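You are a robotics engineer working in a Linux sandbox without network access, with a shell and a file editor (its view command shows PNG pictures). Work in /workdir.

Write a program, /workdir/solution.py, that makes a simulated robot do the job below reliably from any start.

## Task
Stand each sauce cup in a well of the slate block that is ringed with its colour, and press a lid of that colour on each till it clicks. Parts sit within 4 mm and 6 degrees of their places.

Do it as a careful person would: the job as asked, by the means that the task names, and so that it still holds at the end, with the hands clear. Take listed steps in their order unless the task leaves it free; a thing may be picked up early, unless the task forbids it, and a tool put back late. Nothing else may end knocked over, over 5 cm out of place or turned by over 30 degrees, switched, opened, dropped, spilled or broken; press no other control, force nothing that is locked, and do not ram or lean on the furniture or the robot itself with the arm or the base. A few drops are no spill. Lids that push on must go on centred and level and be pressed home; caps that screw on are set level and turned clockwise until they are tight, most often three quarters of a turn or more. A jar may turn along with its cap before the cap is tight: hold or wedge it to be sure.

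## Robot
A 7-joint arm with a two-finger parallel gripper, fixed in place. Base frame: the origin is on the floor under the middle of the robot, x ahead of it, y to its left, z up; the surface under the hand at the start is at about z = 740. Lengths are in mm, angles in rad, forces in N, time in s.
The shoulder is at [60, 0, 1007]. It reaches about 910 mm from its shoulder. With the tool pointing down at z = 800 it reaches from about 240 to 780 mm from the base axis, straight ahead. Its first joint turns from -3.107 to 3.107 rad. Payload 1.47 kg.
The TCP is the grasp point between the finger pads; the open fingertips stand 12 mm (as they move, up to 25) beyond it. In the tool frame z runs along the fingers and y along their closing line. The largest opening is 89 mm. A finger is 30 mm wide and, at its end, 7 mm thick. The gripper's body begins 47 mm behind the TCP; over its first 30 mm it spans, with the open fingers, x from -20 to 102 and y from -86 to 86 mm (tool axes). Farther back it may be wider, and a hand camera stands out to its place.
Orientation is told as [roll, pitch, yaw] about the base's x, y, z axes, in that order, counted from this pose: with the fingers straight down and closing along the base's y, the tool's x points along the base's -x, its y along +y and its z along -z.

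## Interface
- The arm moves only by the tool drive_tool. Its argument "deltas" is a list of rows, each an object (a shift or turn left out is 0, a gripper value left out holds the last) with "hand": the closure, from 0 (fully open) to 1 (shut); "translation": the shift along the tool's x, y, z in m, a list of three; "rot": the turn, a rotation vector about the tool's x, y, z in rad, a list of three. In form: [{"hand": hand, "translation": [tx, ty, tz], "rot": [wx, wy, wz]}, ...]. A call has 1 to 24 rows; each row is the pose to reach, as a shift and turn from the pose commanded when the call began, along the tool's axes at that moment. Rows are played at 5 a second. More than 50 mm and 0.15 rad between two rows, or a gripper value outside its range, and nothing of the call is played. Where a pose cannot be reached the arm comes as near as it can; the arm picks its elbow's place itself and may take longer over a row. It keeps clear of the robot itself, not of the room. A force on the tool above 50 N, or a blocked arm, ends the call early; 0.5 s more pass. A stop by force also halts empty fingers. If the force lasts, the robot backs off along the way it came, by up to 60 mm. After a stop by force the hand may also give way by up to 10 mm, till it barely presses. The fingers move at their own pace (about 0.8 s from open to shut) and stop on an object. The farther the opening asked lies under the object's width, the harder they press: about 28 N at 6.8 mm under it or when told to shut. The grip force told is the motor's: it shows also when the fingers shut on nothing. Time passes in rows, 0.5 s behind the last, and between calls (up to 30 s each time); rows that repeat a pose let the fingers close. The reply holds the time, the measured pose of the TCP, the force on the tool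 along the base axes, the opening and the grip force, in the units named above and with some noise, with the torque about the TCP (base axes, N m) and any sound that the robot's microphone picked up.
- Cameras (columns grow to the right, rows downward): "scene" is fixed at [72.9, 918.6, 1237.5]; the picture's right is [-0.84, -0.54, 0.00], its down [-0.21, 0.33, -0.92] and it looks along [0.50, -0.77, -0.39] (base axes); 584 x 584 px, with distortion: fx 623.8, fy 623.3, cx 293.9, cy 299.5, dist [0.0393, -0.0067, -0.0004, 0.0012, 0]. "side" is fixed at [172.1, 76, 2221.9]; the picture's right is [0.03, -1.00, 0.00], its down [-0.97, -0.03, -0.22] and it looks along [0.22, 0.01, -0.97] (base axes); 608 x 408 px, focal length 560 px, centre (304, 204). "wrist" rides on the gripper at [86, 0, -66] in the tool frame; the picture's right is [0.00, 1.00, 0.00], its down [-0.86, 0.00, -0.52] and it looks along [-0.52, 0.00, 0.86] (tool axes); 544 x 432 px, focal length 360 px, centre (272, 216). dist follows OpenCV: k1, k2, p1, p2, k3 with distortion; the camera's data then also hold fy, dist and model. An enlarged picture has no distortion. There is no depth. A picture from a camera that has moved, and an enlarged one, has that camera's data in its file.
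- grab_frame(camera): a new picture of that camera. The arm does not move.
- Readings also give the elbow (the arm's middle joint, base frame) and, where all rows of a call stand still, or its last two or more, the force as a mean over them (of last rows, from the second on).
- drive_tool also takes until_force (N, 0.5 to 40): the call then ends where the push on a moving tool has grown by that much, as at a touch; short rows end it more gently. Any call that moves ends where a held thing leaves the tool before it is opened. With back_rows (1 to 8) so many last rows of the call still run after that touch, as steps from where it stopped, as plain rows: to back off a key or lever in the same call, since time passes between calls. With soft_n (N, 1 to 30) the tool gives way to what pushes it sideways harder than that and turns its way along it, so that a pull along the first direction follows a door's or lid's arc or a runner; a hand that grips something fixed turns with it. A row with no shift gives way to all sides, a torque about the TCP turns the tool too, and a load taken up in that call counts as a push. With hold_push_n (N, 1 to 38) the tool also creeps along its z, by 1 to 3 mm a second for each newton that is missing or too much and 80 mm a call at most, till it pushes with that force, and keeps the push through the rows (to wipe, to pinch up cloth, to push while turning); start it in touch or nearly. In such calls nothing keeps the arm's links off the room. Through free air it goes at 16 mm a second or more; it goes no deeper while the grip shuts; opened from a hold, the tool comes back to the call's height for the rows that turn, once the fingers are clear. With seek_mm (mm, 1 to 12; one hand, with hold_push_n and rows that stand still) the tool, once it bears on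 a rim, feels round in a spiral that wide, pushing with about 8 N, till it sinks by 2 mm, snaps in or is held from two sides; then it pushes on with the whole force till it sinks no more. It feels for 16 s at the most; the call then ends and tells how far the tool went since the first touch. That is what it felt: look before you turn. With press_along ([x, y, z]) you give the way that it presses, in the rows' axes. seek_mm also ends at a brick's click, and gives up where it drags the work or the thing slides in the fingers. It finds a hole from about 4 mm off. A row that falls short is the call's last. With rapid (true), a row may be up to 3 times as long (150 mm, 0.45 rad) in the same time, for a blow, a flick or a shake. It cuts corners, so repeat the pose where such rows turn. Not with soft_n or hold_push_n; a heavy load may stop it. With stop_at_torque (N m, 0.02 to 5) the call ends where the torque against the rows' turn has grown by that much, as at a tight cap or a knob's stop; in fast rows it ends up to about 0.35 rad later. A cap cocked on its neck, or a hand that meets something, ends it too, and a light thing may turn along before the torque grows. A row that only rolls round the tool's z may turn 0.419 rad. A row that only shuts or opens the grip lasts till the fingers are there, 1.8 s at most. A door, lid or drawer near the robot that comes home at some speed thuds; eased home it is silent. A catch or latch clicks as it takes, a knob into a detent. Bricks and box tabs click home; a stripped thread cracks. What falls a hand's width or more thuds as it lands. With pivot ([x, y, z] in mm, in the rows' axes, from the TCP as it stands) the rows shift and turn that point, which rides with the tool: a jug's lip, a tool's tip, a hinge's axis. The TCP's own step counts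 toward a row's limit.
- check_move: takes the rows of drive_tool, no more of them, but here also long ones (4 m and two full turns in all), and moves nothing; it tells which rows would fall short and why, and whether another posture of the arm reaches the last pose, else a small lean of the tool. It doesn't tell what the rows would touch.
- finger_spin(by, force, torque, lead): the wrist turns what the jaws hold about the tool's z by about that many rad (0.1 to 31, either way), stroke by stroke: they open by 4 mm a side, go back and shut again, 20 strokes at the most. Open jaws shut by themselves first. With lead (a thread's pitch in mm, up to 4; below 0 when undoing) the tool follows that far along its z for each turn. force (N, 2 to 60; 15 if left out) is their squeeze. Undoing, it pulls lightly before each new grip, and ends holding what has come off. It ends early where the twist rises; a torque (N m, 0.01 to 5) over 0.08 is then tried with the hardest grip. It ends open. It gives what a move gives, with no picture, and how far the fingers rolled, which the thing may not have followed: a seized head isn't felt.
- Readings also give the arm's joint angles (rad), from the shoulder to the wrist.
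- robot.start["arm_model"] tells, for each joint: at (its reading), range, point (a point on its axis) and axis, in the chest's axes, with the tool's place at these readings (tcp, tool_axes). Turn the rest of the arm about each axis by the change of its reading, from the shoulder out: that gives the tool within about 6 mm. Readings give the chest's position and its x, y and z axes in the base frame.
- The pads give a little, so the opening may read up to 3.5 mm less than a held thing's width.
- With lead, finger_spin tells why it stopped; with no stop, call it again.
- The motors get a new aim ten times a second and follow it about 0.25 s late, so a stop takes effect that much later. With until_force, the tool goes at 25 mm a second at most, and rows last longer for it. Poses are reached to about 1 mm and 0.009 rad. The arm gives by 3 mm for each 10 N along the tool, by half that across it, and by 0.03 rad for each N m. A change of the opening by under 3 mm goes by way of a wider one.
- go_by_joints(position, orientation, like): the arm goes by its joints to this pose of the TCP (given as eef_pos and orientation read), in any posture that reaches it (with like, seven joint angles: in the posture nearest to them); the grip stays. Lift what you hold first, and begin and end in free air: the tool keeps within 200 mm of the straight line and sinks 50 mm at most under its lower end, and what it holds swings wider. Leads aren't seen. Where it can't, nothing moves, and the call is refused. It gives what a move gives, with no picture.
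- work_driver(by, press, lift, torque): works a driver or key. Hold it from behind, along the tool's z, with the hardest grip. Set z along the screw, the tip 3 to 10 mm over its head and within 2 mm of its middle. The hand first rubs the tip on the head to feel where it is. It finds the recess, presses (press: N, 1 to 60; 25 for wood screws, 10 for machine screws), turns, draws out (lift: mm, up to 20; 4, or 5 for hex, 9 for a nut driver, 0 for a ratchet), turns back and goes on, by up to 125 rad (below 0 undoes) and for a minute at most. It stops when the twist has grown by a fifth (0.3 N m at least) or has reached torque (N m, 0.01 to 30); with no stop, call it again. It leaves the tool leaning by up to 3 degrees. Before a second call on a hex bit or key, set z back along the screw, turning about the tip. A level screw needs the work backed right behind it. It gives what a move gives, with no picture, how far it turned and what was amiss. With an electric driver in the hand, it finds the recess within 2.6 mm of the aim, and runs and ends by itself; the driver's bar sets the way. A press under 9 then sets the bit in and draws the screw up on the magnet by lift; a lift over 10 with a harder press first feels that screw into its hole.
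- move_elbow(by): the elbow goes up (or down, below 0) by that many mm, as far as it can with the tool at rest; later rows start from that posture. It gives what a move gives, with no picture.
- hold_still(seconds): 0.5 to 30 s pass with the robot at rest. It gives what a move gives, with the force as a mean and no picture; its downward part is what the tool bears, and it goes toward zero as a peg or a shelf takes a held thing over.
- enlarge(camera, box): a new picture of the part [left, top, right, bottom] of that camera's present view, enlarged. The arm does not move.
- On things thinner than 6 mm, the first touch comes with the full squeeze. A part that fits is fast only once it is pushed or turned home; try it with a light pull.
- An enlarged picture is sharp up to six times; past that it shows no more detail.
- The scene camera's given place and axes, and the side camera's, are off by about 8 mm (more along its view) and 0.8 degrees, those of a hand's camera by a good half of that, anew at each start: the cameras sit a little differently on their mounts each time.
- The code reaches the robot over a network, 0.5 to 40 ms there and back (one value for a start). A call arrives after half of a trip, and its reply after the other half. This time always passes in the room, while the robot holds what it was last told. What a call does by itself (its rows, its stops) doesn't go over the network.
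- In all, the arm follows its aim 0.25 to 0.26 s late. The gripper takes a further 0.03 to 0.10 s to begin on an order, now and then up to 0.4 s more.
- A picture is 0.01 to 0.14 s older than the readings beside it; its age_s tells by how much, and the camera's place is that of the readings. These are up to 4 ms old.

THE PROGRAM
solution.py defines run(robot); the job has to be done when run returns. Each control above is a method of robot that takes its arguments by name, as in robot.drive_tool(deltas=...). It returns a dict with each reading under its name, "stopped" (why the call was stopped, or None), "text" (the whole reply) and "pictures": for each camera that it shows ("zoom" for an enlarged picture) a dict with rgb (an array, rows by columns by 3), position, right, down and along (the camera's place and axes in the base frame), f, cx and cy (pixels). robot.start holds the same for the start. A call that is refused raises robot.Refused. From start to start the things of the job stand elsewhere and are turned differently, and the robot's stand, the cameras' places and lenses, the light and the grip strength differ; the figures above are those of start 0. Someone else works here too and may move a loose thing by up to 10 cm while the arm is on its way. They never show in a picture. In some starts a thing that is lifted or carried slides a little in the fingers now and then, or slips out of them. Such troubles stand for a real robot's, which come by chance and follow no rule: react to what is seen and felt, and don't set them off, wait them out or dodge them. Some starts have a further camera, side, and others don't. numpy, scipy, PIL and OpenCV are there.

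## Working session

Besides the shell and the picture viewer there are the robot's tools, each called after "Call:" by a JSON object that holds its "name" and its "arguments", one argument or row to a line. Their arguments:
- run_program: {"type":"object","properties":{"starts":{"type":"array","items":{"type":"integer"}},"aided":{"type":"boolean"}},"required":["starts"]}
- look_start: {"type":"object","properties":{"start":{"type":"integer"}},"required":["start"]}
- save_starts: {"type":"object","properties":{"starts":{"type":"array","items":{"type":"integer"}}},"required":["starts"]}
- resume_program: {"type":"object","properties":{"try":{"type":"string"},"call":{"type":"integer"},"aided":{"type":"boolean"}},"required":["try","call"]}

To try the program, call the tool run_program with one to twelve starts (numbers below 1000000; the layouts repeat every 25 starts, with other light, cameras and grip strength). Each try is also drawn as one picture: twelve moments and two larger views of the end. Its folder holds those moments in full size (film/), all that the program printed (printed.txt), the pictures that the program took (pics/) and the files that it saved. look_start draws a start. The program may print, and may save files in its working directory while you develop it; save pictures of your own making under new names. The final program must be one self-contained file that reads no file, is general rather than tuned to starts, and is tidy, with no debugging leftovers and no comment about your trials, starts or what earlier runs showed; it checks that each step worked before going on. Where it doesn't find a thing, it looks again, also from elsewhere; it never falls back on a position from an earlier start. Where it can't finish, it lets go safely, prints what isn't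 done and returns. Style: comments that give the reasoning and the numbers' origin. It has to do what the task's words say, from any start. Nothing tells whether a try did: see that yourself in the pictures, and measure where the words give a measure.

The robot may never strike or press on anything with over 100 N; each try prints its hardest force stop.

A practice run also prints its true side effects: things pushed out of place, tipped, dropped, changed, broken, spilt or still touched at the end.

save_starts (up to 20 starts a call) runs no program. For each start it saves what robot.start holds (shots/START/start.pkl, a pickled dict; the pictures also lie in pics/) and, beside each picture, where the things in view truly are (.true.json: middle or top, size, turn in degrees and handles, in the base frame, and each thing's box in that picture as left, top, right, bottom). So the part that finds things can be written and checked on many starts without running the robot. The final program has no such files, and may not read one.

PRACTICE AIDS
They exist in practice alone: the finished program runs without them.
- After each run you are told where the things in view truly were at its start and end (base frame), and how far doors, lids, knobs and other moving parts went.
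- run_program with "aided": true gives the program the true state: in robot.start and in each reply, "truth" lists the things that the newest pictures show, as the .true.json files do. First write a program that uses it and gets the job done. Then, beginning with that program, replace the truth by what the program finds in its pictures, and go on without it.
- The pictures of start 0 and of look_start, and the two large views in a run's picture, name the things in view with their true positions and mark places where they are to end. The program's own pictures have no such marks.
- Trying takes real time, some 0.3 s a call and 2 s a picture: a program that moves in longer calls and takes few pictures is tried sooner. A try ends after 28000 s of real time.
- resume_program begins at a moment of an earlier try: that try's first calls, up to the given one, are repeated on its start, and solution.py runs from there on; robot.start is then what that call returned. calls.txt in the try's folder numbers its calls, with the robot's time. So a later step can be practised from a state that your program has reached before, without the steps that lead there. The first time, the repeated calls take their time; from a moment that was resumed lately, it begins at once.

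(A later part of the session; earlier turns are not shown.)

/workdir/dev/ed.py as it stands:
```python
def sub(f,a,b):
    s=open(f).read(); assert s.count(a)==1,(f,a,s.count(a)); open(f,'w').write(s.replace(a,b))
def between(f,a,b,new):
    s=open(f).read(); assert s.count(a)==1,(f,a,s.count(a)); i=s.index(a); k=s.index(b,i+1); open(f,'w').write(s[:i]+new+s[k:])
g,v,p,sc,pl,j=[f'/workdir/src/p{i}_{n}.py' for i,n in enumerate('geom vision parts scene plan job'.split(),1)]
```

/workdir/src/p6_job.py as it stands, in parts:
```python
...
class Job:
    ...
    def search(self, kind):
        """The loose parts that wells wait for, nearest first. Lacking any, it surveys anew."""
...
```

Call:
{"name": "run_program", "arguments": {
  "starts": [12,106,108,111,116,115],
  "aided": true
}}

```text
start 12: the program ran to its end; ended at 555 s after 506 calls; force stops 0; side effects: none; picture: runs/018_start12/film.png
truly, at the start (base frame, mm): slate sauce block middle [657.0, 163.0, 754.0], turned 92.0 degrees; tartar sauce cup middle [665.0, 534.0, 763.0], turned -44.0 degrees; hot sauce cup middle [421.0, 374.0, 758.0], turned 139.0 degrees; tartar sauce cup middle [544.0, 441.0, 766.0], turned -99.0 degrees; mustard sauce cup middle [405.0, 472.0, 758.0], turned -62.0 degrees; tartar sauce cup middle [553.0, 519.0, 766.0], turned 141.0 degrees; hot sauce cup middle [417.0, 147.0, 758.0], turned -40.0 degrees; cream cup lid middle [463.0, -17.0, 749.0], turned -94.0 degrees; red cup lid middle [556.0, -99.0, 753.0], turned -87.0 degrees; cream cup lid middle [491.0, -186.0, 753.0], turned -52.0 degrees; yellow cup lid middle [648.0, -262.0, 745.0], turned -36.0 degrees; cream cup lid middle [703.0, -26.0, 753.0], turned 9.0 degrees; red cup lid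 middle [890.0, -106.0, 745.0], turned -177.0 degrees; blue lid board middle [607.0, -118.0, 744.0], turned -91.0 degrees
truly, at the end (base frame, mm): slate sauce block middle [657.0, 163.0, 754.0], turned 92.0 degrees; tartar sauce cup middle [613.0, 243.0, 770.0], turned -45.0 degrees; hot sauce cup middle [617.0, 161.0, 770.0], turned 140.0 degrees; tartar sauce cup middle [619.0, 80.0, 770.0], turned -100.0 degrees; mustard sauce cup middle [702.0, 83.0, 770.0], turned -63.0 degrees; tartar sauce cup middle [698.0, 164.0, 770.0], turned 142.0 degrees; hot sauce cup middle [695.0, 247.0, 770.0], turned -39.0 degrees; cream cup lid middle [698.0, 164.0, 787.0], turned -94.0 degrees; red cup lid middle [695.0, 247.0, 787.0], turned -87.0 degrees; cream cup lid middle [619.0, 80.0, 787.0], turned -52.0 degrees; yellow cup lid middle [702.0, 83.0, 787.0], turned -37.0 degrees; cream cup lid middle [613.0, 243.0, 787.0], turned 9.0 degrees; red cup lid middle [617.0, 161.0, 787.0], turned -176.0 degrees; sauce cup leaflet middle [865.0, 155.0, 873.0], turned -90.0 degrees; brown cup board middle [610.0, 420.0, 744.0], turned -90.0 degrees; blue lid board middle [607.0, -118.0, 744.0], turned -91.0 degrees
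Setback: the fingers met something on the way to the red cup.
Setback: the yellow lid does not go into its place.
All cups stand in their wells, and all lids have clicked on.
calls 506 pics 89 t 554.8 cpu 25 elbow 981.0

start 106: the program ran to its end; ended at 560 s after 504 calls; force stops 0; side effects: none; picture: runs/018_start106/film.png
truly, at the start (base frame, mm): slate sauce block middle [655.0, 5.0, 754.0], turned -90.0 degrees; tartar sauce cup middle [738.0, 369.0, 766.0], turned 72.0 degrees; hot sauce cup middle [651.0, 348.0, 766.0], turned -24.0 degrees; tartar sauce cup middle [525.0, 200.0, 763.0], turned -173.0 degrees; mustard sauce cup middle [802.0, 271.0, 762.0], turned -21.0 degrees; tartar sauce cup middle [514.0, -29.0, 758.0], turned 142.0 degrees; hot sauce cup middle [631.0, 206.0, 766.0], turned -47.0 degrees; cream cup lid middle [660.0, -267.0, 753.0], turned 172.0 degrees; red cup lid middle [489.0, -216.0, 745.0], turned 1.0 degrees; cream cup lid middle [733.0, -169.0, 753.0], turned -80.0 degrees; yellow cup lid middle [541.0, -342.0, 751.0], turned 61.0 degrees; cream cup lid middle [875.0, -267.0, 745.0], turned 108.0 degrees; red cup lid middle [642.0, -429.0, 745.0], turned -54.0 degrees
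truly, at the end (base frame, mm): slate sauce block middle [655.0, 5.0, 754.0], turned -90.0 degrees; tartar sauce cup middle [616.0, 5.0, 770.0], turned 72.0 degrees; hot sauce cup middle [697.0, 5.0, 770.0], turned -26.0 degrees; tartar sauce cup middle [696.0, -77.0, 770.0], turned -174.0 degrees; mustard sauce cup middle [616.0, 88.0, 770.0], turned -21.0 degrees; tartar sauce cup middle [698.0, 89.0, 770.0], turned 143.0 degrees; hot sauce cup middle [615.0, -77.0, 770.0], turned -46.0 degrees; cream cup lid middle [616.0, 5.0, 787.0], turned 171.0 degrees; red cup lid middle [697.0, 5.0, 787.0], turned 1.0 degrees; cream cup lid middle [698.0, 89.0, 787.0], turned -79.0 degrees; yellow cup lid middle [616.0, 88.0, 787.0], turned 61.0 degrees; cream cup lid middle [696.0, -77.0, 787.0], turned 107.0 degrees; red cup lid middle [615.0, -77.0, 787.0], turned -57.0 degrees; sauce cup leaflet middle [914.0, 4.0, 873.0], turned -90.0 degrees; brown cup board middle [660.0, 270.0, 744.0], turned -90.0 degrees; blue lid board middle [660.0, -260.0, 744.0], turned -90.0 degrees
Setback: the red lid does not go into its place.
Setback: the red lid is not between the fingers.
All cups stand in their wells, and all lids have clicked on.
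calls 504 pics 88 t 559.8 cpu 25 elbow 995.1

start 108: the program ran to its end; ended at 479 s after 421 calls; force stops 0; side effects: none; picture: runs/018_start108/film.png
truly, at the start (base frame, mm): slate sauce block middle [656.0, 66.0, 754.0], turned -83.0 degrees; tartar sauce cup middle [672.0, 465.0, 762.0], turned -112.0 degrees; hot sauce cup middle [426.0, 310.0, 758.0], turned -65.0 degrees; tartar sauce cup middle [530.0, 436.0, 762.0], turned 115.0 degrees; mustard sauce cup middle [630.0, 369.0, 766.0], turned 163.0 degrees; tartar sauce cup middle [813.0, 419.0, 762.0], turned -44.0 degrees; hot sauce cup middle [459.0, 176.0, 758.0], turned -14.0 degrees; cream cup lid middle [475.0, -275.0, 745.0], turned -40.0 degrees; red cup lid middle [865.0, -209.0, 745.0], turned 59.0 degrees; cream cup lid middle [691.0, -249.0, 753.0], turned 161.0 degrees; yellow cup lid middle [730.0, -124.0, 753.0], turned -13.0 degrees; cream cup lid middle [480.0, -144.0, 745.0], turned -107.0 degrees; red cup lid middle [622.0, -339.0, 749.0], turned 176.0 degrees
truly, at the end (base frame, mm): slate sauce block middle [656.0, 66.0, 754.0], turned -83.0 degrees; tartar sauce cup middle [686.0, 152.0, 770.0], turned -111.0 degrees; hot sauce cup middle [626.0, -21.0, 770.0], turned -64.0 degrees; tartar sauce cup middle [707.0, -10.0, 770.0], turned 116.0 degrees; mustard sauce cup middle [607.0, 142.0, 770.0], turned 163.0 degrees; tartar sauce cup middle [616.0, 62.0, 770.0], turned -44.0 degrees; hot sauce cup middle [697.0, 71.0, 770.0], turned -14.0 degrees; cream cup lid middle [707.0, -10.0, 787.0], turned -41.0 degrees; red cup lid middle [697.0, 71.0, 787.0], turned 59.0 degrees; cream cup lid middle [616.0, 62.0, 787.0], turned 161.0 degrees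; yellow cup lid middle [607.0, 142.0, 787.0], turned -13.0 degrees; cream cup lid middle [686.0, 152.0, 787.0], turned -107.0 degrees; red cup lid middle [626.0, -21.0, 787.0], turned 176.0 degrees; sauce cup leaflet middle [915.0, 73.0, 873.0], turned -91.0 degrees; brown cup board middle [661.0, 348.0, 744.0], turned -97.0 degrees; blue lid board middle [644.0, -215.0, 744.0], turned -91.0 degrees
All cups stand in their wells, and all lids have clicked on.
calls 421 pics 74 t 479.1 cpu 27 elbow 1002.9

start 111: the program ran to its end; ended at 442 s after 398 calls; force stops 0; side effects: none; picture: runs/018_start111/film.png
truly, at the start (base frame, mm): slate sauce block middle [608.0, 64.0, 754.0], turned -90.0 degrees; tartar sauce cup middle [413.0, 347.0, 758.0], turned 180.0 degrees; hot sauce cup middle [592.0, 273.0, 766.0], turned 84.0 degrees; tartar sauce cup middle [458.0, 234.0, 758.0], turned -29.0 degrees; mustard sauce cup middle [600.0, 371.0, 766.0], turned -47.0 degrees; tartar sauce cup middle [818.0, 311.0, 758.0], turned -163.0 degrees; hot sauce cup middle [695.0, 254.0, 766.0], turned -145.0 degrees; cream cup lid middle [492.0, -251.0, 753.0], turned -53.0 degrees; red cup lid middle [591.0, -148.0, 753.0], turned 85.0 degrees; cream cup lid middle [634.0, -323.0, 750.0], turned -167.0 degrees; yellow cup lid middle [725.0, -227.0, 753.0], turned 78.0 degrees; cream cup lid middle [685.0, -133.0, 753.0], turned 173.0 degrees; red cup lid middle [422.0, -42.0, 745.0], turned 97.0 degrees; blue lid board middle [610.0, -210.0, 744.0], turned -90.0 degrees
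truly, at the end (base frame, mm): slate sauce block middle [608.0, 64.0, 754.0], turned -90.0 degrees; tartar sauce cup middle [651.0, 147.0, 770.0], turned 180.0 degrees; hot sauce cup middle [567.0, -18.0, 770.0], turned 84.0 degrees; tartar sauce cup middle [648.0, -19.0, 770.0], turned -28.0 degrees; mustard sauce cup middle [569.0, 147.0, 770.0], turned -47.0 degrees; tartar sauce cup middle [567.0, 65.0, 770.0], turned -163.0 degrees; hot sauce cup middle [650.0, 64.0, 770.0], turned -145.0 degrees; cream cup lid middle [567.0, 65.0, 787.0], turned -52.0 degrees; red cup lid middle [567.0, -18.0, 787.0], turned 85.0 degrees; cream cup lid middle [648.0, -19.0, 787.0], turned -167.0 degrees; yellow cup lid middle [569.0, 147.0, 787.0], turned 78.0 degrees; cream cup lid middle [651.0, 147.0, 787.0], turned 174.0 degrees; red cup lid middle [650.0, 64.0, 787.0], turned 97.0 degrees; sauce cup leaflet middle [863.0, 40.0, 873.0], turned -92.0 degrees; brown cup board middle [610.0, 320.0, 744.0], turned -90.0 degrees; blue lid board middle [610.0, -210.0, 744.0], turned -90.0 degrees
All cups stand in their wells, and all lids have clicked on.
calls 398 pics 71 t 441.9 cpu 23 elbow 1053.0

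start 116: the program ran to its end; ended at 658 s after 576 calls; force stops 0; side effects: none; picture: runs/018_start116/film.png
truly, at the start (base frame, mm): slate sauce block middle [605.0, 55.0, 754.0], turned -90.0 degrees; tartar sauce cup middle [701.0, 396.0, 766.0], turned 107.0 degrees; hot sauce cup middle [382.0, 370.0, 758.0], turned -51.0 degrees; tartar sauce cup middle [604.0, 287.0, 766.0], turned -8.0 degrees; mustard sauce cup middle [680.0, 227.0, 766.0], turned 92.0 degrees; tartar sauce cup middle [604.0, 455.0, 761.0], turned -39.0 degrees; hot sauce cup middle [411.0, 218.0, 758.0], turned -54.0 degrees; cream cup lid middle [820.0, -213.0, 745.0], turned 98.0 degrees; red cup lid middle [420.0, -256.0, 745.0], turned 92.0 degrees; cream cup lid middle [652.0, -326.0, 750.0], turned -1.0 degrees; yellow cup lid middle [451.0, -39.0, 745.0], turned 122.0 degrees; cream cup lid middle [692.0, -164.0, 753.0], turned -90.0 degrees; red cup lid middle [452.0, -355.0, 745.0], turned 105.0 degrees; brown cup board middle [610.0, 320.0, 744.0], turned -90.0 degrees
truly, at the end (base frame, mm): slate sauce block middle [605.0, 55.0, 754.0], turned -90.0 degrees; tartar sauce cup middle [565.0, 54.0, 770.0], turned 108.0 degrees; hot sauce cup middle [647.0, 56.0, 770.0], turned -51.0 degrees; tartar sauce cup middle [647.0, -26.0, 770.0], turned -8.0 degrees; mustard sauce cup middle [566.0, 137.0, 770.0], turned 92.0 degrees; tartar sauce cup middle [647.0, 138.0, 770.0], turned -91.0 degrees; hot sauce cup middle [564.0, -28.0, 770.0], turned -54.0 degrees; cream cup lid middle [565.0, 54.0, 787.0], turned 98.0 degrees; red cup lid middle [647.0, 56.0, 787.0], turned 93.0 degrees; cream cup lid middle [647.0, -26.0, 787.0], turned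 -1.0 degrees; yellow cup lid middle [566.0, 137.0, 787.0], turned 123.0 degrees; cream cup lid middle [647.0, 138.0, 787.0], turned -90.0 degrees; red cup lid middle [564.0, -28.0, 787.0], turned 104.0 degrees; sauce cup leaflet middle [859.0, 145.0, 873.0], turned -90.0 degrees; brown cup board middle [610.0, 320.0, 744.0], turned -90.0 degrees; blue lid board middle [610.0, -210.0, 744.0], turned -90.0 degrees
All cups stand in their wells, and all lids have clicked on.
calls 576 pics 96 t 658.2 cpu 30 elbow 997.4

start 115: the program ran to its end; ended at 436 s after 390 calls; force stops 0; side effects: none; picture: runs/018_start115/film.png
truly, at the start (base frame, mm): slate sauce block middle [460.0, 150.0, 754.0], turned 162.0 degrees; tartar sauce cup middle [663.0, 445.0, 766.0], turned 77.0 degrees; hot sauce cup middle [469.0, 473.0, 762.0], turned -104.0 degrees; tartar sauce cup middle [400.0, 394.0, 758.0], turned -58.0 degrees; mustard sauce cup middle [581.0, 496.0, 766.0], turned -84.0 degrees; tartar sauce cup middle [578.0, 591.0, 758.0], turned -61.0 degrees; hot sauce cup middle [663.0, 254.0, 758.0], turned 120.0 degrees; cream cup lid middle [677.0, -275.0, 745.0], turned -136.0 degrees; red cup lid middle [815.0, -116.0, 745.0], turned -74.0 degrees; cream cup lid middle [692.0, -156.0, 753.0], turned -90.0 degrees; yellow cup lid middle [557.0, -82.0, 753.0], turned -42.0 degrees; cream cup lid middle [701.0, -31.0, 753.0], turned -157.0 degrees; red cup lid middle [711.0, 168.0, 745.0], turned -68.0 degrees; brown cup board middle [610.0, 420.0, 744.0], turned -90.0 degrees
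truly, at the end (base frame, mm): slate sauce block middle [460.0, 150.0, 754.0], turned 162.0 degrees; tartar sauce cup middle [370.0, 137.0, 770.0], turned 77.0 degrees; hot sauce cup middle [448.0, 111.0, 770.0], turned -102.0 degrees; tartar sauce cup middle [526.0, 85.0, 770.0], turned -59.0 degrees; mustard sauce cup middle [552.0, 165.0, 770.0], turned -83.0 degrees; tartar sauce cup middle [474.0, 189.0, 770.0], turned -61.0 degrees; hot sauce cup middle [396.0, 215.0, 770.0], turned 120.0 degrees; cream cup lid middle [526.0, 85.0, 787.0], turned -136.0 degrees; red cup lid middle [448.0, 111.0, 787.0], turned -72.0 degrees; cream cup lid middle [474.0, 189.0, 787.0], turned -90.0 degrees; yellow cup lid middle [552.0, 165.0, 787.0], turned -42.0 degrees; cream cup lid middle [370.0, 137.0, 787.0], turned -157.0 degrees; red cup lid middle [396.0, 215.0, 787.0], turned -68.0 degrees; brown cup board middle [610.0, 420.0, 744.0], turned -90.0 degrees; sauce cup leaflet middle [865.0, 155.0, 873.0], turned -90.0 degrees; blue lid board middle [610.0, -110.0, 744.0], turned -90.0 degrees
All cups stand in their wells, and all lids have clicked on.
calls 390 pics 70 t 435.7 cpu 24 elbow 1053.8
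```

```bash
cd /workdir; grep -h '!!\|STOP\|check:' runs/018*/log.txt | cut -c1-220; echo; grep -B9 -A3 '!! pick the fingers met' runs/018_start12/log.txt | cut -c1-170; echo; grep -B42 '!!.*does not go' runs/018_start12/log.txt | grep -v 'False\|measure_held\|block' | cut -c1-150; grep 'fit.*yellow cup\|truth mustard' runs/018_start12/log.txt | tail -9 | cut -c1-150
```

```text
[310] !! press_lid the red lid does not go into its place
[461] !! pick the red lid is not between the fingers
[118] !! pick the fingers met something on the way to the red cup
[433] !! press_lid the yellow lid does not go into its place

[105] measure_seated [[V21], cup, 1] -> True  0.0s
[105] stand_cup [1] -> None  0.1s
[113] take_stock [[V22, V23]] -> None red lid [ 889.4 -106.7  748.2] T7.3; cream cup [553.  518.7 765.9] T1.2; yellow cup [404.7 471.8 758.1] T0.4; red lid [555.9 -98.8 7
[113] inspect [red cup [420.5 373.1 758.2] T0.6] -> red cup [421.  373.9 758.1] T0.4  0.6s
[114] to_grip [red cup [421.  373.9 758.1] T0.4] -> Hold([421.1 373.6 787. ] lean0 tw0.04 sl205 op65.0 way1)  0.2s
[115]       truth hot sauce cup (379.0, 399.0, 758.0) 0
[116]       truth hot sauce cup (367.0, 406.0, 758.0) 0
[117] feel [[421.2 373.6 799. ] lean0 tw0.04 sl204, 4.00, 5] -> False at [421.4 373.5 798.9] F [-0.1  0.7 -0.2] [] op 65.0 0.0s
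[118] feel [[421.1 373.6 787. ] lean0 tw0.04 sl205, 4.00, 3] -> True at [422.3 372.6 794.7] F [ 0.4 -0.2 -0.9] [] op 65.0 0.0s
[118] !! pick the fingers met something on the way to the red cup
[119] recover [] -> None  0.0s
[127]    weak red cup [411.4 377.3 760.2] T13.3 False 0.05
[127] take_stock [[V24, V25]] -> None red lid [ 889.4 -106.7  748.2] T7.3; cream cup [553.  518.7 765.9] T1.2; yellow cup [404.5 471.8 758. ] T0.3; red lid [555.9 -98.8 7

[398]       truth tartar sauce cup (619.0, 80.0, 770.0) 1
[398]       truth cream cup lid (620.0, 80.0, 787.0) 1
[398] feel [[620.6  79.4 800.6] lean0 tw-0.56 sl158, 4.00, 1.20] -> True at [620.2  79.8 805.9] F [ 0.7 -0.8  0.4] ['snap'] op 56.3 0.0s
[399]       truth tartar sauce cup (619.0, 80.0, 770.0) 0
[399]       truth cream cup lid (619.0, 80.0, 787.0) 0
[400] press_lid [1] -> None  0.1s
[408] take_stock [[V71, V72]] -> None yellow lid [ 647.9 -261.8  745. ] T0.4 0.4s
[408] inspect [yellow lid [ 647.8 -262.1  748.7] T8.3] -> yellow lid [ 647.9 -261.8  745. ] T0.4  0.5s
[409] to_grip [yellow lid [ 647.9 -261.8  745. ] T0.4] -> Hold([ 647.8 -261.7  763.5] lean0 tw-0.42 sl83 op72.0 way1)  0.2s
[415]    fit [V73] 1 yellow lid [ 647.4 -261.5  744.7] T0.4 d [-0.5  0.3 -0.4] 0.84
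[416]       truth yellow cup lid (648.0, -261.0, 745.0) 0
[417]       truth yellow cup lid (648.0, -261.0, 813.0) 0
[417] pick [yellow lid [ 647.9 -261.8  745. ] T0.4] -> None held [-0.   0.  16.3] ax [  0.6  -0.1 -57.3] op 55.7 J [-0.   0.8 -0.6  1.4  0.5  1.1  0.2
[418]       truth yellow cup lid (648.0, -261.0, 812.0) 0
[419]       truth yellow cup lid (704.0, 82.0, 811.0) 0
[420]       truth yellow cup lid (704.0, 82.0, 811.0) 1
[421]    fit [V74] 1 yellow lid [703.4  81.9 811. ] T0.3 d [ 0.1 -0.3 -0.3] 0.80
[421] aim [0] -> Hold([702.7  83.4 806.9] lean1 tw-0.97 sl77 op66.0 way1)  0.1s
[422]       truth yellow cup lid (704.0, 83.0, 806.0) 1
[423]       truth yellow cup lid (704.0, 83.0, 797.0) 0
[424]       truth yellow cup lid (704.0, 83.0, 793.0) 0
[424] feel [[702.7  83.4 801.9] lean1 tw-0.97 sl78, 4.00, 1.20] -> True at [703.3  83.6 813. ] F [ 0.1 -0.3  0.4] [] op 55.7 0.0s
[425]       truth yellow cup lid (704.0, 83.0, 814.0) 0
[426]       truth yellow cup lid (704.0, 82.0, 814.0) 0
[427]       truth yellow cup lid (703.0, 82.0, 814.0) 1
[428]       truth yellow cup lid (703.0, 83.0, 814.0) 1
[429]    fit [V75] 1 yellow lid [702.8  83.  813.7] T0.3 d [-0.  -0.3  0.1] 0.81
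[429] aim [0] -> Hold([702.8  83.8 806.8] lean1 tw-0.97 sl77 op66.0 way1)  0.1s
[430]       truth yellow cup lid (702.0, 83.0, 804.0) 0
[431]       truth yellow cup lid (704.0, 85.0, 797.0) 0
[432] feel [[702.8  83.8 801.8] lean1 tw-0.97 sl78, 4.00, 1.20] -> True at [703.7  83.8 812.9] F [-0.4 -0.7  0.2] [] op 55.7 0.0s
[433]       truth yellow cup lid (703.0, 83.0, 815.0) 0
[433] !! press_lid the yellow lid does not go into its place
[231]       truth mustard sauce cup (701.0, 82.0, 828.0) 1
[232]    fit [V44] 1 yellow cup [700.2  81.5 826.9] T1.6 d [-0.5 -0.8 -0.6] 0.80
[233]       truth mustard sauce cup (700.0, 84.0, 799.0) 1
[234]       truth mustard sauce cup (702.0, 83.0, 790.0) 1
[235]       truth mustard sauce cup (702.0, 83.0, 770.0) 0
[239]    fit [V45] 1 yellow cup [702.1  82.4 769.9] T0.5 d [ 1.1  0.2 -0.1] 0.69
[247]    fit [V46, V47] 1 yellow cup [702.1  83.3 770. ] T2.4 d [ 2.1  1.  -0. ] 0.68
[463]    fit [V80, V81] 1 yellow cup [701.7  82.7 769.8] T3.1 d [ 1.4  0.1 -0.2] 0.71
[488]       truth mustard sauce cup (703.0, 83.0, 770.0) 0
```

```bash
cd /workdir && grep -B42 '!!.*does not go' runs/018_start106/log.txt | grep -v 'False\|measure_held\|block' | cut -c1-150 | tail -24; grep 'fit.*red cup \[6[19]\|fit.*red cup \[ 6[19]' runs/018_start106/log.txt | tail -5 | cut -c1-150; grep -h '  block' runs/018*/log.txt | awk '{print $3,$4}' | sort -n | head -8 | tr '\n' ';';  grep -h '  block' runs/018*/log.txt | awk '{print $4,$3}' | sort -n | head -8 | tr '\n' ';'; echo; python3 dev/acc.py '018_start116' | tr -s ' '; grep -c look_round runs/018*/log.txt; grep -ho ' J \[.*\]' runs/018_start12/log.txt | awk 'NR%3==0'
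```

```text
[292]    fit [V54] 1 red lid [ 488.3 -215.4  744.6] T0.3 d [ 0.   0.1 -0.5] 0.87
[293]       truth red cup lid (489.0, -215.0, 745.0) 0
[294]       truth red cup lid (488.0, -216.0, 814.0) 0
[294] pick [red lid [ 488.3 -215.5  745. ] T0.5] -> None held [ 0.1  0.  15.7] ax [  0.7  -0.6 -57.3] op 56.1 J [ 0.4  0.4 -1.   2.2  0.4  0.8 -0.4] 0
[296]       truth red cup lid (702.0, 7.0, 813.0) 1
[297]       truth red cup lid (703.0, 7.0, 813.0) 1
[298]    fit [V55] 1 red lid [702.4   6.8 813.3] T0.5 d [ 0.3 -0.3  0.3] 0.81
[298] aim [2] -> Hold([696.8   6.1 805.8] lean1 tw-0.43 sl89 op66.0 way1)  0.1s
[299]       truth red cup lid (697.0, 5.0, 804.0) 0
[300]       truth red cup lid (696.0, 5.0, 796.0) 0
[301]       truth hot sauce cup (697.0, 5.0, 770.0) 0
[301]       truth red cup lid (697.0, 5.0, 792.0) 0
[301] feel [[696.8   6.1 800.8] lean1 tw-0.43 sl90, 4.00, 1.20] -> True at [696.5   5.7 810.7] F [ 0.   0.2 -0.7] [] op 56.1 0.0s
[302]       truth red cup lid (696.0, 5.0, 813.0) 0
[304]       truth red cup lid (698.0, 6.0, 814.0) 1
[305]       truth red cup lid (698.0, 6.0, 814.0) 0
[306]    fit [V56] 1 red lid [697.6   6.3 814.3] T0.2 d [-0.2  0.1 -0.4] 0.82
[306] aim [2] -> Hold([696.8   6.2 806.2] lean1 tw-0.43 sl88 op66.0 way1)  0.1s
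[307]       truth red cup lid (697.0, 6.0, 805.0) 0
[308]       truth red cup lid (697.0, 6.0, 797.0) 0
[309]       truth red cup lid (698.0, 6.0, 793.0) 0
[309] feel [[696.8   6.2 801.2] lean1 tw-0.43 sl89, 4.00, 1.20] -> True at [697.    6.2 811.7] F [-0.1 -0.3 -0.8] [] op 56.1 0.0s
[310]       truth red cup lid (697.0, 7.0, 814.0) 0
[310] !! press_lid the red lid does not go into its place
[105]    fit [V21] 1 red cup [614.9 -76.6 769.9] T1.5 d [ 0.6  0.2 -0.1] 0.71
[182]    fit [V35] 1 red cup [697.8   7.  827.9] T0.9 d [-0.3 -0.1  0.3] 0.83
[189]    fit [V36] 1 red cup [697.    6.2 769.9] T2.8 d [ 0.6  0.3 -0.1] 0.63
[225]    fit [V42, V43] 1 red cup [614.7 -76.7 770. ] T1.4 d [ 0.5 -0.  -0.1] 0.59
[225]    fit [V42, V43] 1 red cup [697.3   6.2 769.9] T1.1 d [ 1.1  0.9 -0.1] 0.76
0.50 0.70;0.68 0.85;0.70 0.95;0.86 0.90;0.87 0.99;0.87 0.99;0.88 0.90;0.88 1.00;0.70 0.50;0.73 0.96;0.78 0.97;0.78 0.98;0.80 0.90;0.81 0.95;0.84 0.91;0.84 0.95;
018_start116
 yellow cup e[0.2 0.7 0.4] T0.2/0 lean0 h[-2.1 -0.2 19.3][0.1 0.2] @4[ 0.4 -0.8 -1.1]
 cream cup e[-0.1 0.5 0.3] T1.0/0 lean1 h[-1.2 -0. 18.2][0.6 1.3] @4[-0.2 0.3 -0.4]
 red cup e[0.4 0.1 0.6] T0.6/0 lean1 h[-1.4 -0. 20.1][-0.2 -0.6] @4[ 0. -0.1 -0.6]
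 red cup e[0.3 0.5 0.5] T0.3/0 lean0 h[-1.1 -0.4 18.3][ 0.1 -0.4] @4[ 0.7 1.4 -0.7]
 cream cup e[-0.4 0.5 0.6] T1.5/0 lean15 h[-2.4 -0.2 22.2][15.2 0.8] @4[ 1.4 -0.4 -0.9]
 cream cup e[-0.3 -0.2 0.6] T80.8/80 lean17 @4[ 24.7 432.9 -30.5]
 cream cup e[-0.3 0.1 0.5] T80.5/80 lean17 @4[ 5.2 437.6 -29.1]
 cream cup e[-0.1 0.3 0.6] T80.8/80 lean12 @4[ -5.6 440.4 -27.7]
 cream cup e[ 0.6 -0.4 0.7] T81.0/80 lean12 @4[-16.2 443. -28.9]
 cream cup e[0.2 0. 0.8] T81.2/81 lean12 @4[-27.2 445.9 -29. ]
 cream cup e[0.2 0.3 0.6] T80.8/80 lean7 @4[-31.7 445.4 -28.6]
 cream cup e[0. 0.3 0.6] T80.8/80 lean7 @4[-35.3 447.4 -30. ]
 cream cup e[-0.2 0.4 0.7] T81.0/80 lean17 @4[-179.3 384.1 -16.5]
 cream cup e[-0.3 0.3 0.6] T0.5/1 lean0 h[-1.4 -0.2 18.4][ 0.6 -0.1] @4[ 0.5 -0.3 -0.4]
 cream lid e[0.2 0.7 0.6] T0.3/0 lean0 h[-0.8 -0.6 15.3][ 0.8 -0.2] @4[0.9 0. 5. ] h[-0.4 -0.2 15. ][ 4.5 -0.8] @4[0.1 0.4 0.5]S
 yellow lid e[0.5 0.4 0.6] T0.4/0 lean0 h[-0.2 -0.3 15.4][0.6 0.1] @4[0.3 0.1 1.3]
 red lid e[-0.4 0.7 0.6] T0.9/0 lean1 h[-0.3 -0.4 15.4][1.1 0.5] @4[-0.3 -0.4 0.3]S
 cream lid e[0.2 0.6 0.2] T0.1/0 lean24 h[-6.8 -0.8 18.1][23.5 0.4] @4[-0.2 -1.1 0.4]S
 cream lid e[0.3 0.2 0.4] T10.9/10 lean11 h[ 0.5 -0.2 14.7][-0.5 2.9] @4[ 0.8 0.3 -0.1]S
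 red lid e[-0.3 0.3 0.5] T0.7/0 lean1 h[ 0.2 -0.3 16. ][0.9 0.5] @4[-0.2 -0.3 0.4]S
runs/018_start106/log.txt:0
runs/018_start108/log.txt:0
runs/018_start111/log.txt:0
runs/018_start115/log.txt:0
runs/018_start116/log.txt:0
runs/018_start12/log.txt:0
 J [ 1.   0.8 -0.3  1.3  0.2  1.1 -0.1]
 J [ 0.6  0.5 -0.4  1.7  0.2  1.  -0.8]
 J [ 0.9  1.1 -0.4  0.9  0.2  0.7 -0.2]
 J [ 0.3  0.7 -0.3  1.3  0.2  1.1 -0.9]
 J [ 0.8 -0.1 -0.8  2.6 -0.3  0.5  0.2]
 J [ 0.6  0.9 -0.5  1.1  0.4  1.2  0.4]
 J [ 0.7  0.6 -0.5  1.8  0.3  0.9  0.7]
 J [-0.   0.8 -0.6  1.4  0.5  1.1  0.2]
 J [ 0.9  0.1 -0.6  2.4  0.1  0.7 -0.1]
```

```bash
cd /workdir && for d in runs/018* runs/016*; do python3 - $d <<'E'
import sys,re,numpy as np
for l in open(sys.argv[1]+'/log.txt'):
    m=re.search(r'aim .*Hold\(\[(.*?)\]',l)
    if m: home=np.array(m[1].split(),float)
    m=re.search(r'truth \w+ cup lid (.*)',l)
    if m: t=m[1]
    m=re.search(r'^\[(\d+)\] feel .*, 4.00, 1.20\] -> True at \[(.*?)\]',l)
    if m and 'home' in dir():
        e=np.array(m[2].split(),float)-home
        if 2.5<e[2]<10 and abs(e[0])<10 and 'snap' not in l: print(sys.argv[1],m[1],e.round(1),t)
E
done; cat > solution.py <<'E'
def run(robot):
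    z=robot.start['eef_pos']
    r=robot.drive_tool(deltas=[{}]*3,hold_push_n=13,seek_mm=4)
    print(z,r['text'][:700].replace('\n',' | '))
    print([(t['name'],t['centre'],t['tilt']) for t in robot.grab_frame(camera='wrist')['truth'] if abs(t['centre'][0]-z[0])+abs(t['centre'][1]-z[1])<20])
E
```

```text
runs/018_start106 301 [-0.3 -0.4  4.9] (697.0, 5.0, 792.0) 0
runs/018_start106 309 [0.2 0.  5.5] (698.0, 6.0, 793.0) 0
runs/018_start106 397 [ 0.8 -0.6  6.1] (697.0, -78.0, 793.0) 0
runs/018_start111 301 [ 0.4 -1.6  5.4] (567.0, -19.0, 793.0) 0
runs/018_start116 419 [0.9 0.  5. ] (648.0, 137.0, 792.0) 3
runs/018_start12 424 [0.6 0.2 6.1] (704.0, 83.0, 793.0) 0
runs/018_start12 432 [0.9 0.  6.1] (704.0, 85.0, 797.0) 0
runs/016_start1 431 [ 1.7 -0.4  4.7] (633.0, 58.0, 792.0) 6
runs/016_start1 522 [-1.1  1.   3.1] (551.0, -24.0, 790.0) 4
runs/016_start106 329 [ 1.  -0.5  3.9] (615.0, 86.0, 791.0) 5
runs/016_start12 358 [0.2 0.  5.6] (702.0, 83.0, 793.0) 1
```

Call:
{"name": "resume_program", "arguments": {
  "try": "018_start12",
  "call": 424,
  "aided": true
}}

```text
start 12: the program ran to its end; ended at 479 s after 2 calls; force stops 0; side effects: sauce lid is still touched; picture: runs/019_start12/film.png
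truly, at the start (base frame, mm): slate sauce block middle [657.0, 163.0, 754.0], turned 92.0 degrees; tartar sauce cup middle [665.0, 534.0, 763.0], turned -44.0 degrees; hot sauce cup middle [421.0, 374.0, 758.0], turned 139.0 degrees; tartar sauce cup middle [544.0, 441.0, 766.0], turned -99.0 degrees; mustard sauce cup middle [405.0, 472.0, 758.0], turned -62.0 degrees; tartar sauce cup middle [553.0, 519.0, 766.0], turned 141.0 degrees; hot sauce cup middle [417.0, 147.0, 758.0], turned -40.0 degrees; cream cup lid middle [463.0, -17.0, 749.0], turned -94.0 degrees; red cup lid middle [556.0, -99.0, 753.0], turned -87.0 degrees; cream cup lid middle [491.0, -186.0, 753.0], turned -52.0 degrees; yellow cup lid middle [648.0, -262.0, 745.0], turned -36.0 degrees; cream cup lid middle [703.0, -26.0, 753.0], turned 9.0 degrees; red cup lid middle [890.0, -106.0, 745.0], turned -177.0 degrees; blue lid board middle [607.0, -118.0, 744.0], turned -91.0 degrees
truly, at the end (base frame, mm): slate sauce block middle [657.0, 163.0, 754.0], turned 92.0 degrees; tartar sauce cup middle [613.0, 243.0, 770.0], turned -45.0 degrees; hot sauce cup middle [617.0, 161.0, 770.0], turned 140.0 degrees; tartar sauce cup middle [619.0, 80.0, 770.0], turned -100.0 degrees; mustard sauce cup middle [703.0, 81.0, 772.0], turned -62.0 degrees; tartar sauce cup middle [698.0, 164.0, 770.0], turned 142.0 degrees; hot sauce cup middle [695.0, 247.0, 770.0], turned -39.0 degrees; cream cup lid middle [698.0, 164.0, 787.0], turned -94.0 degrees; red cup lid middle [695.0, 247.0, 787.0], turned -87.0 degrees; cream cup lid middle [619.0, 80.0, 787.0], turned -52.0 degrees; yellow cup lid middle [704.0, 80.0, 789.0], turned -36.0 degrees; cream cup lid middle [613.0, 243.0, 787.0], turned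 9.0 degrees; red cup lid middle [617.0, 161.0, 787.0], turned -176.0 degrees; sauce cup leaflet middle [865.0, 155.0, 873.0], turned -90.0 degrees; blue lid board middle [607.0, -118.0, 744.0], turned -91.0 degrees; brown cup board middle [610.0, 420.0, 744.0], turned -90.0 degrees
[703.2, 83.7, 813.0] t: 478.8 | eef_pos: [703.4, 80.2, 807.5] | orientation: [-0.009, 0.017, 2.299] | contact_force: [-0.4, -1.2, 1.3] | mean force: [-0.82, 0.03, 7.48] | ft_torque: [-0.01, -0.02, -0.01] | opening: 55.5 | finger_force: 24.8 | joint angles: [0.504, 0.848, -0.539, 1.382, 0.459, 1.019, 0.724] | elbow: [290.5, 96.5, 1165.7] | joints allow a turn about the tool's z of: [2.618, -4.363] | the tool went since the first touch: [0.0, -3.3, -5.1] | chest position: [-0.0, 0.0, 1006.9] | chest axes: [[1.0, 0.0, 0.0], [0.0, 1.0, 0.0], [0.0, 0.0, 1.0]] | heard: snap | stopped in row 3: it sank and bears again, or is held from two sides; the commanded pose is now the measured one
[('mustard sauce cup', [703.0, 81.0, 772.0], 6), ('yellow cup lid', [704.0, 80.0, 789.0], 6)]
```

Call:
{"name": "resume_program", "arguments": {
  "try": "016_start1",
  "call": 431,
  "aided": true
}}

```text
start 1: the program ran to its end; ended at 424 s after 2 calls; force stops 0; side effects: sauce lid is still touched; picture: runs/020_start1/film.png
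truly, at the start (base frame, mm): slate sauce block middle [592.0, -25.0, 754.0], turned -88.0 degrees; tartar sauce cup middle [712.0, 345.0, 758.0], turned -76.0 degrees; hot sauce cup middle [495.0, 318.0, 766.0], turned -35.0 degrees; tartar sauce cup middle [418.0, 75.0, 758.0], turned -112.0 degrees; mustard sauce cup middle [498.0, 234.0, 766.0], turned 55.0 degrees; tartar sauce cup middle [614.0, 355.0, 761.0], turned -35.0 degrees; hot sauce cup middle [675.0, 244.0, 766.0], turned -29.0 degrees; cream cup lid middle [698.0, -320.0, 753.0], turned 130.0 degrees; red cup lid middle [643.0, -415.0, 752.0], turned -157.0 degrees; cream cup lid middle [697.0, -227.0, 753.0], turned 120.0 degrees; yellow cup lid middle [569.0, -305.0, 753.0], turned 107.0 degrees; cream cup lid middle [420.0, -155.0, 745.0], turned 58.0 degrees; red cup lid middle [490.0, -425.0, 749.0], turned -27.0 degrees; brown cup board middle [610.0, 220.0, 744.0], turned -90.0 degrees
truly, at the end (base frame, mm): slate sauce block middle [592.0, -25.0, 754.0], turned -88.0 degrees; tartar sauce cup middle [552.0, -25.0, 770.0], turned -76.0 degrees; hot sauce cup middle [634.0, -22.0, 770.0], turned -34.0 degrees; tartar sauce cup middle [637.0, -105.0, 770.0], turned -112.0 degrees; mustard sauce cup middle [550.0, 57.0, 770.0], turned 55.0 degrees; tartar sauce cup middle [632.0, 59.0, 770.0], turned -133.0 degrees; hot sauce cup middle [554.0, -108.0, 770.0], turned -28.0 degrees; cream cup lid middle [698.0, -320.0, 753.0], turned 130.0 degrees; red cup lid middle [643.0, -415.0, 752.0], turned -157.0 degrees; cream cup lid middle [632.0, 59.0, 787.0], turned 120.0 degrees; yellow cup lid middle [569.0, -305.0, 753.0], turned 107.0 degrees; cream cup lid middle [420.0, -155.0,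 745.0], turned 58.0 degrees; red cup lid middle [490.0, -425.0, 749.0], turned -27.0 degrees; brown cup board middle [610.0, 220.0, 744.0], turned -90.0 degrees; sauce cup leaflet middle [857.0, -30.0, 873.0], turned -90.0 degrees; blue lid board middle [614.0, -311.0, 744.0], turned -88.0 degrees
[634.3, 57.7, 811.2] t: 423.9 | eef_pos: [633.1, 58.4, 806.3] | orientation: [-0.007, -0.002, 2.613] | contact_force: [-0.5, -0.8, 0.8] | mean force: [-2.72, -0.06, 5.1] | ft_torque: [-0.02, 0.03, 0.0] | opening: 56.4 | finger_force: 22.9 | joint angles: [-0.119, 0.559, 0.25, 1.777, -0.169, 0.824, 0.738] | elbow: [257.5, -11.4, 1227.7] | joints allow a turn about the tool's z of: [2.967, -4.189] | the tool went since the first touch: [-1.3, 0.2, -1.6] | chest position: [-0.0, 0.1, 1007.1] | chest axes: [[1.0, 0.0, 0.0], [0.0, 1.0, 0.0], [0.0, 0.0, 1.0]] | heard: snap | stopped in row 3: it sank and bears again, or is held from two sides; the commanded pose is now the measured one
[('tartar sauce cup', [632.0, 59.0, 770.0], 0), ('cream cup lid', [632.0, 59.0, 787.0], 0)]
```

Call:
{"name": "resume_program", "arguments": {
  "try": "018_start106",
  "call": 309,
  "aided": true
}}

```text
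start 106: the program ran to its end; ended at 342 s after 2 calls; force stops 0; side effects: sauce lid is still touched; picture: runs/021_start106/film.png
truly, at the start (base frame, mm): slate sauce block middle [655.0, 5.0, 754.0], turned -90.0 degrees; tartar sauce cup middle [738.0, 369.0, 766.0], turned 72.0 degrees; hot sauce cup middle [651.0, 348.0, 766.0], turned -24.0 degrees; tartar sauce cup middle [525.0, 200.0, 763.0], turned -173.0 degrees; mustard sauce cup middle [802.0, 271.0, 762.0], turned -21.0 degrees; tartar sauce cup middle [514.0, -29.0, 758.0], turned 142.0 degrees; hot sauce cup middle [631.0, 206.0, 766.0], turned -47.0 degrees; cream cup lid middle [660.0, -267.0, 753.0], turned 172.0 degrees; red cup lid middle [489.0, -216.0, 745.0], turned 1.0 degrees; cream cup lid middle [733.0, -169.0, 753.0], turned -80.0 degrees; yellow cup lid middle [541.0, -342.0, 751.0], turned 61.0 degrees; cream cup lid middle [875.0, -267.0, 745.0], turned 108.0 degrees; red cup lid middle [642.0, -429.0, 745.0], turned -54.0 degrees
truly, at the end (base frame, mm): slate sauce block middle [655.0, 5.0, 754.0], turned -90.0 degrees; tartar sauce cup middle [616.0, 5.0, 770.0], turned 72.0 degrees; hot sauce cup middle [698.0, 6.0, 770.0], turned -26.0 degrees; tartar sauce cup middle [696.0, -78.0, 770.0], turned -174.0 degrees; mustard sauce cup middle [614.0, 88.0, 770.0], turned -21.0 degrees; tartar sauce cup middle [698.0, 89.0, 770.0], turned 143.0 degrees; hot sauce cup middle [615.0, -77.0, 770.0], turned -46.0 degrees; cream cup lid middle [616.0, 5.0, 787.0], turned 171.0 degrees; red cup lid middle [698.0, 6.0, 787.0], turned 1.0 degrees; cream cup lid middle [698.0, 89.0, 787.0], turned -79.0 degrees; yellow cup lid middle [541.0, -342.0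, 751.0], turned 61.0 degrees; cream cup lid middle [875.0, -267.0, 745.0], turned 108.0 degrees; red cup lid middle [642.0, -429.0, 745.0], turned -54.0 degrees; sauce cup leaflet middle [914.0, 4.0, 873.0], turned -90.0 degrees; brown cup board middle [660.0, 270.0, 744.0], turned -90.0 degrees; blue lid board middle [660.0, -260.0, 744.0], turned -90.0 degrees
[697.1, 6.0, 811.7] t: 342.1 | eef_pos: [696.8, 6.0, 806.4] | orientation: [-0.007, 0.007, 2.719] | contact_force: [-0.3, -1.0, 0.3] | mean force: [-2.13, -0.26, 6.08] | ft_torque: [-0.03, 0.03, -0.03] | opening: 56.2 | finger_force: 27.7 | joint angles: [0.485, 0.86, -0.67, 1.433, 0.583, 1.04, 0.113] | elbow: [299.2, 87.5, 1168.9] | joints allow a turn about the tool's z of: [3.142, -3.84] | the tool went since the first touch: [0.2, -0.2, -0.7] | chest position: [0.1, 0.0, 1007.0] | chest axes: [[1.0, 0.0, 0.0], [0.0, 1.0, 0.0], [0.0, 0.0, 1.0]] | heard: snap | stopped in row 3: it sank and bears again, or is held from two sides; the commanded pose is now the measured one
[('hot sauce cup', [698.0, 6.0, 770.0], 0), ('red cup lid', [698.0, 6.0, 787.0], 0)]
```

Call:
{"name": "resume_program", "arguments": {
  "try": "018_start111",
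  "call": 301,
  "aided": true
}}

```text
start 111: the program ran to its end; ended at 336 s after 2 calls; force stops 0; side effects: sauce lid is still touched; picture: runs/022_start111/film.png
truly, at the start (base frame, mm): slate sauce block middle [608.0, 64.0, 754.0], turned -90.0 degrees; tartar sauce cup middle [413.0, 347.0, 758.0], turned 180.0 degrees; hot sauce cup middle [592.0, 273.0, 766.0], turned 84.0 degrees; tartar sauce cup middle [458.0, 234.0, 758.0], turned -29.0 degrees; mustard sauce cup middle [600.0, 371.0, 766.0], turned -47.0 degrees; tartar sauce cup middle [818.0, 311.0, 758.0], turned -163.0 degrees; hot sauce cup middle [695.0, 254.0, 766.0], turned -145.0 degrees; cream cup lid middle [492.0, -251.0, 753.0], turned -53.0 degrees; red cup lid middle [591.0, -148.0, 753.0], turned 85.0 degrees; cream cup lid middle [634.0, -323.0, 750.0], turned -167.0 degrees; yellow cup lid middle [725.0, -227.0, 753.0], turned 78.0 degrees; cream cup lid middle [685.0, -133.0, 753.0], turned 173.0 degrees; red cup lid middle [422.0, -42.0, 745.0], turned 97.0 degrees; blue lid board middle [610.0, -210.0, 744.0], turned -90.0 degrees
truly, at the end (base frame, mm): slate sauce block middle [608.0, 64.0, 754.0], turned -90.0 degrees; tartar sauce cup middle [651.0, 147.0, 770.0], turned 180.0 degrees; hot sauce cup middle [568.0, -18.0, 770.0], turned 83.0 degrees; tartar sauce cup middle [648.0, -18.0, 770.0], turned -28.0 degrees; mustard sauce cup middle [568.0, 147.0, 770.0], turned -46.0 degrees; tartar sauce cup middle [567.0, 65.0, 770.0], turned -163.0 degrees; hot sauce cup middle [650.0, 64.0, 770.0], turned -145.0 degrees; cream cup lid middle [492.0, -251.0, 753.0], turned -53.0 degrees; red cup lid middle [568.0, -18.0, 787.0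], turned 85.0 degrees; cream cup lid middle [634.0, -323.0, 750.0], turned -167.0 degrees; yellow cup lid middle [725.0, -227.0, 753.0], turned 78.0 degrees; cream cup lid middle [651.0, 147.0, 787.0], turned 174.0 degrees; red cup lid middle [650.0, 64.0, 787.0], turned 97.0 degrees; blue lid board middle [610.0, -210.0, 744.0], turned -90.0 degrees; sauce cup leaflet middle [863.0, 40.0, 873.0], turned -92.0 degrees; brown cup board middle [610.0, 320.0, 744.0], turned -90.0 degrees
[567.6, -19.4, 811.8] t: 336.3 | eef_pos: [567.8, -18.5, 805.8] | orientation: [0.0, 0.006, 2.824] | contact_force: [0.1, -0.7, 0.2] | mean force: [-1.75, 0.44, 6.76] | ft_torque: [-0.02, 0.04, -0.02] | opening: 55.6 | finger_force: 27.6 | joint angles: [0.456, 0.403, -0.51, 2.079, 0.29, 0.724, 0.079] | elbow: [212.1, 46.1, 1258.0] | joints allow a turn about the tool's z of: [3.491, -4.014] | the tool went since the first touch: [0.1, -0.7, -4.7] | chest position: [0.0, -0.1, 1007.1] | chest axes: [[1.0, 0.0, 0.0], [0.0, 1.0, 0.0], [0.0, 0.0, 1.0]] | heard: snap | stopped in row 3: it sank and bears again, or is held from two sides; the commanded pose is now the measured one
[('hot sauce cup', [568.0, -18.0, 770.0], 0), ('red cup lid', [568.0, -18.0, 787.0], 0)]
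```

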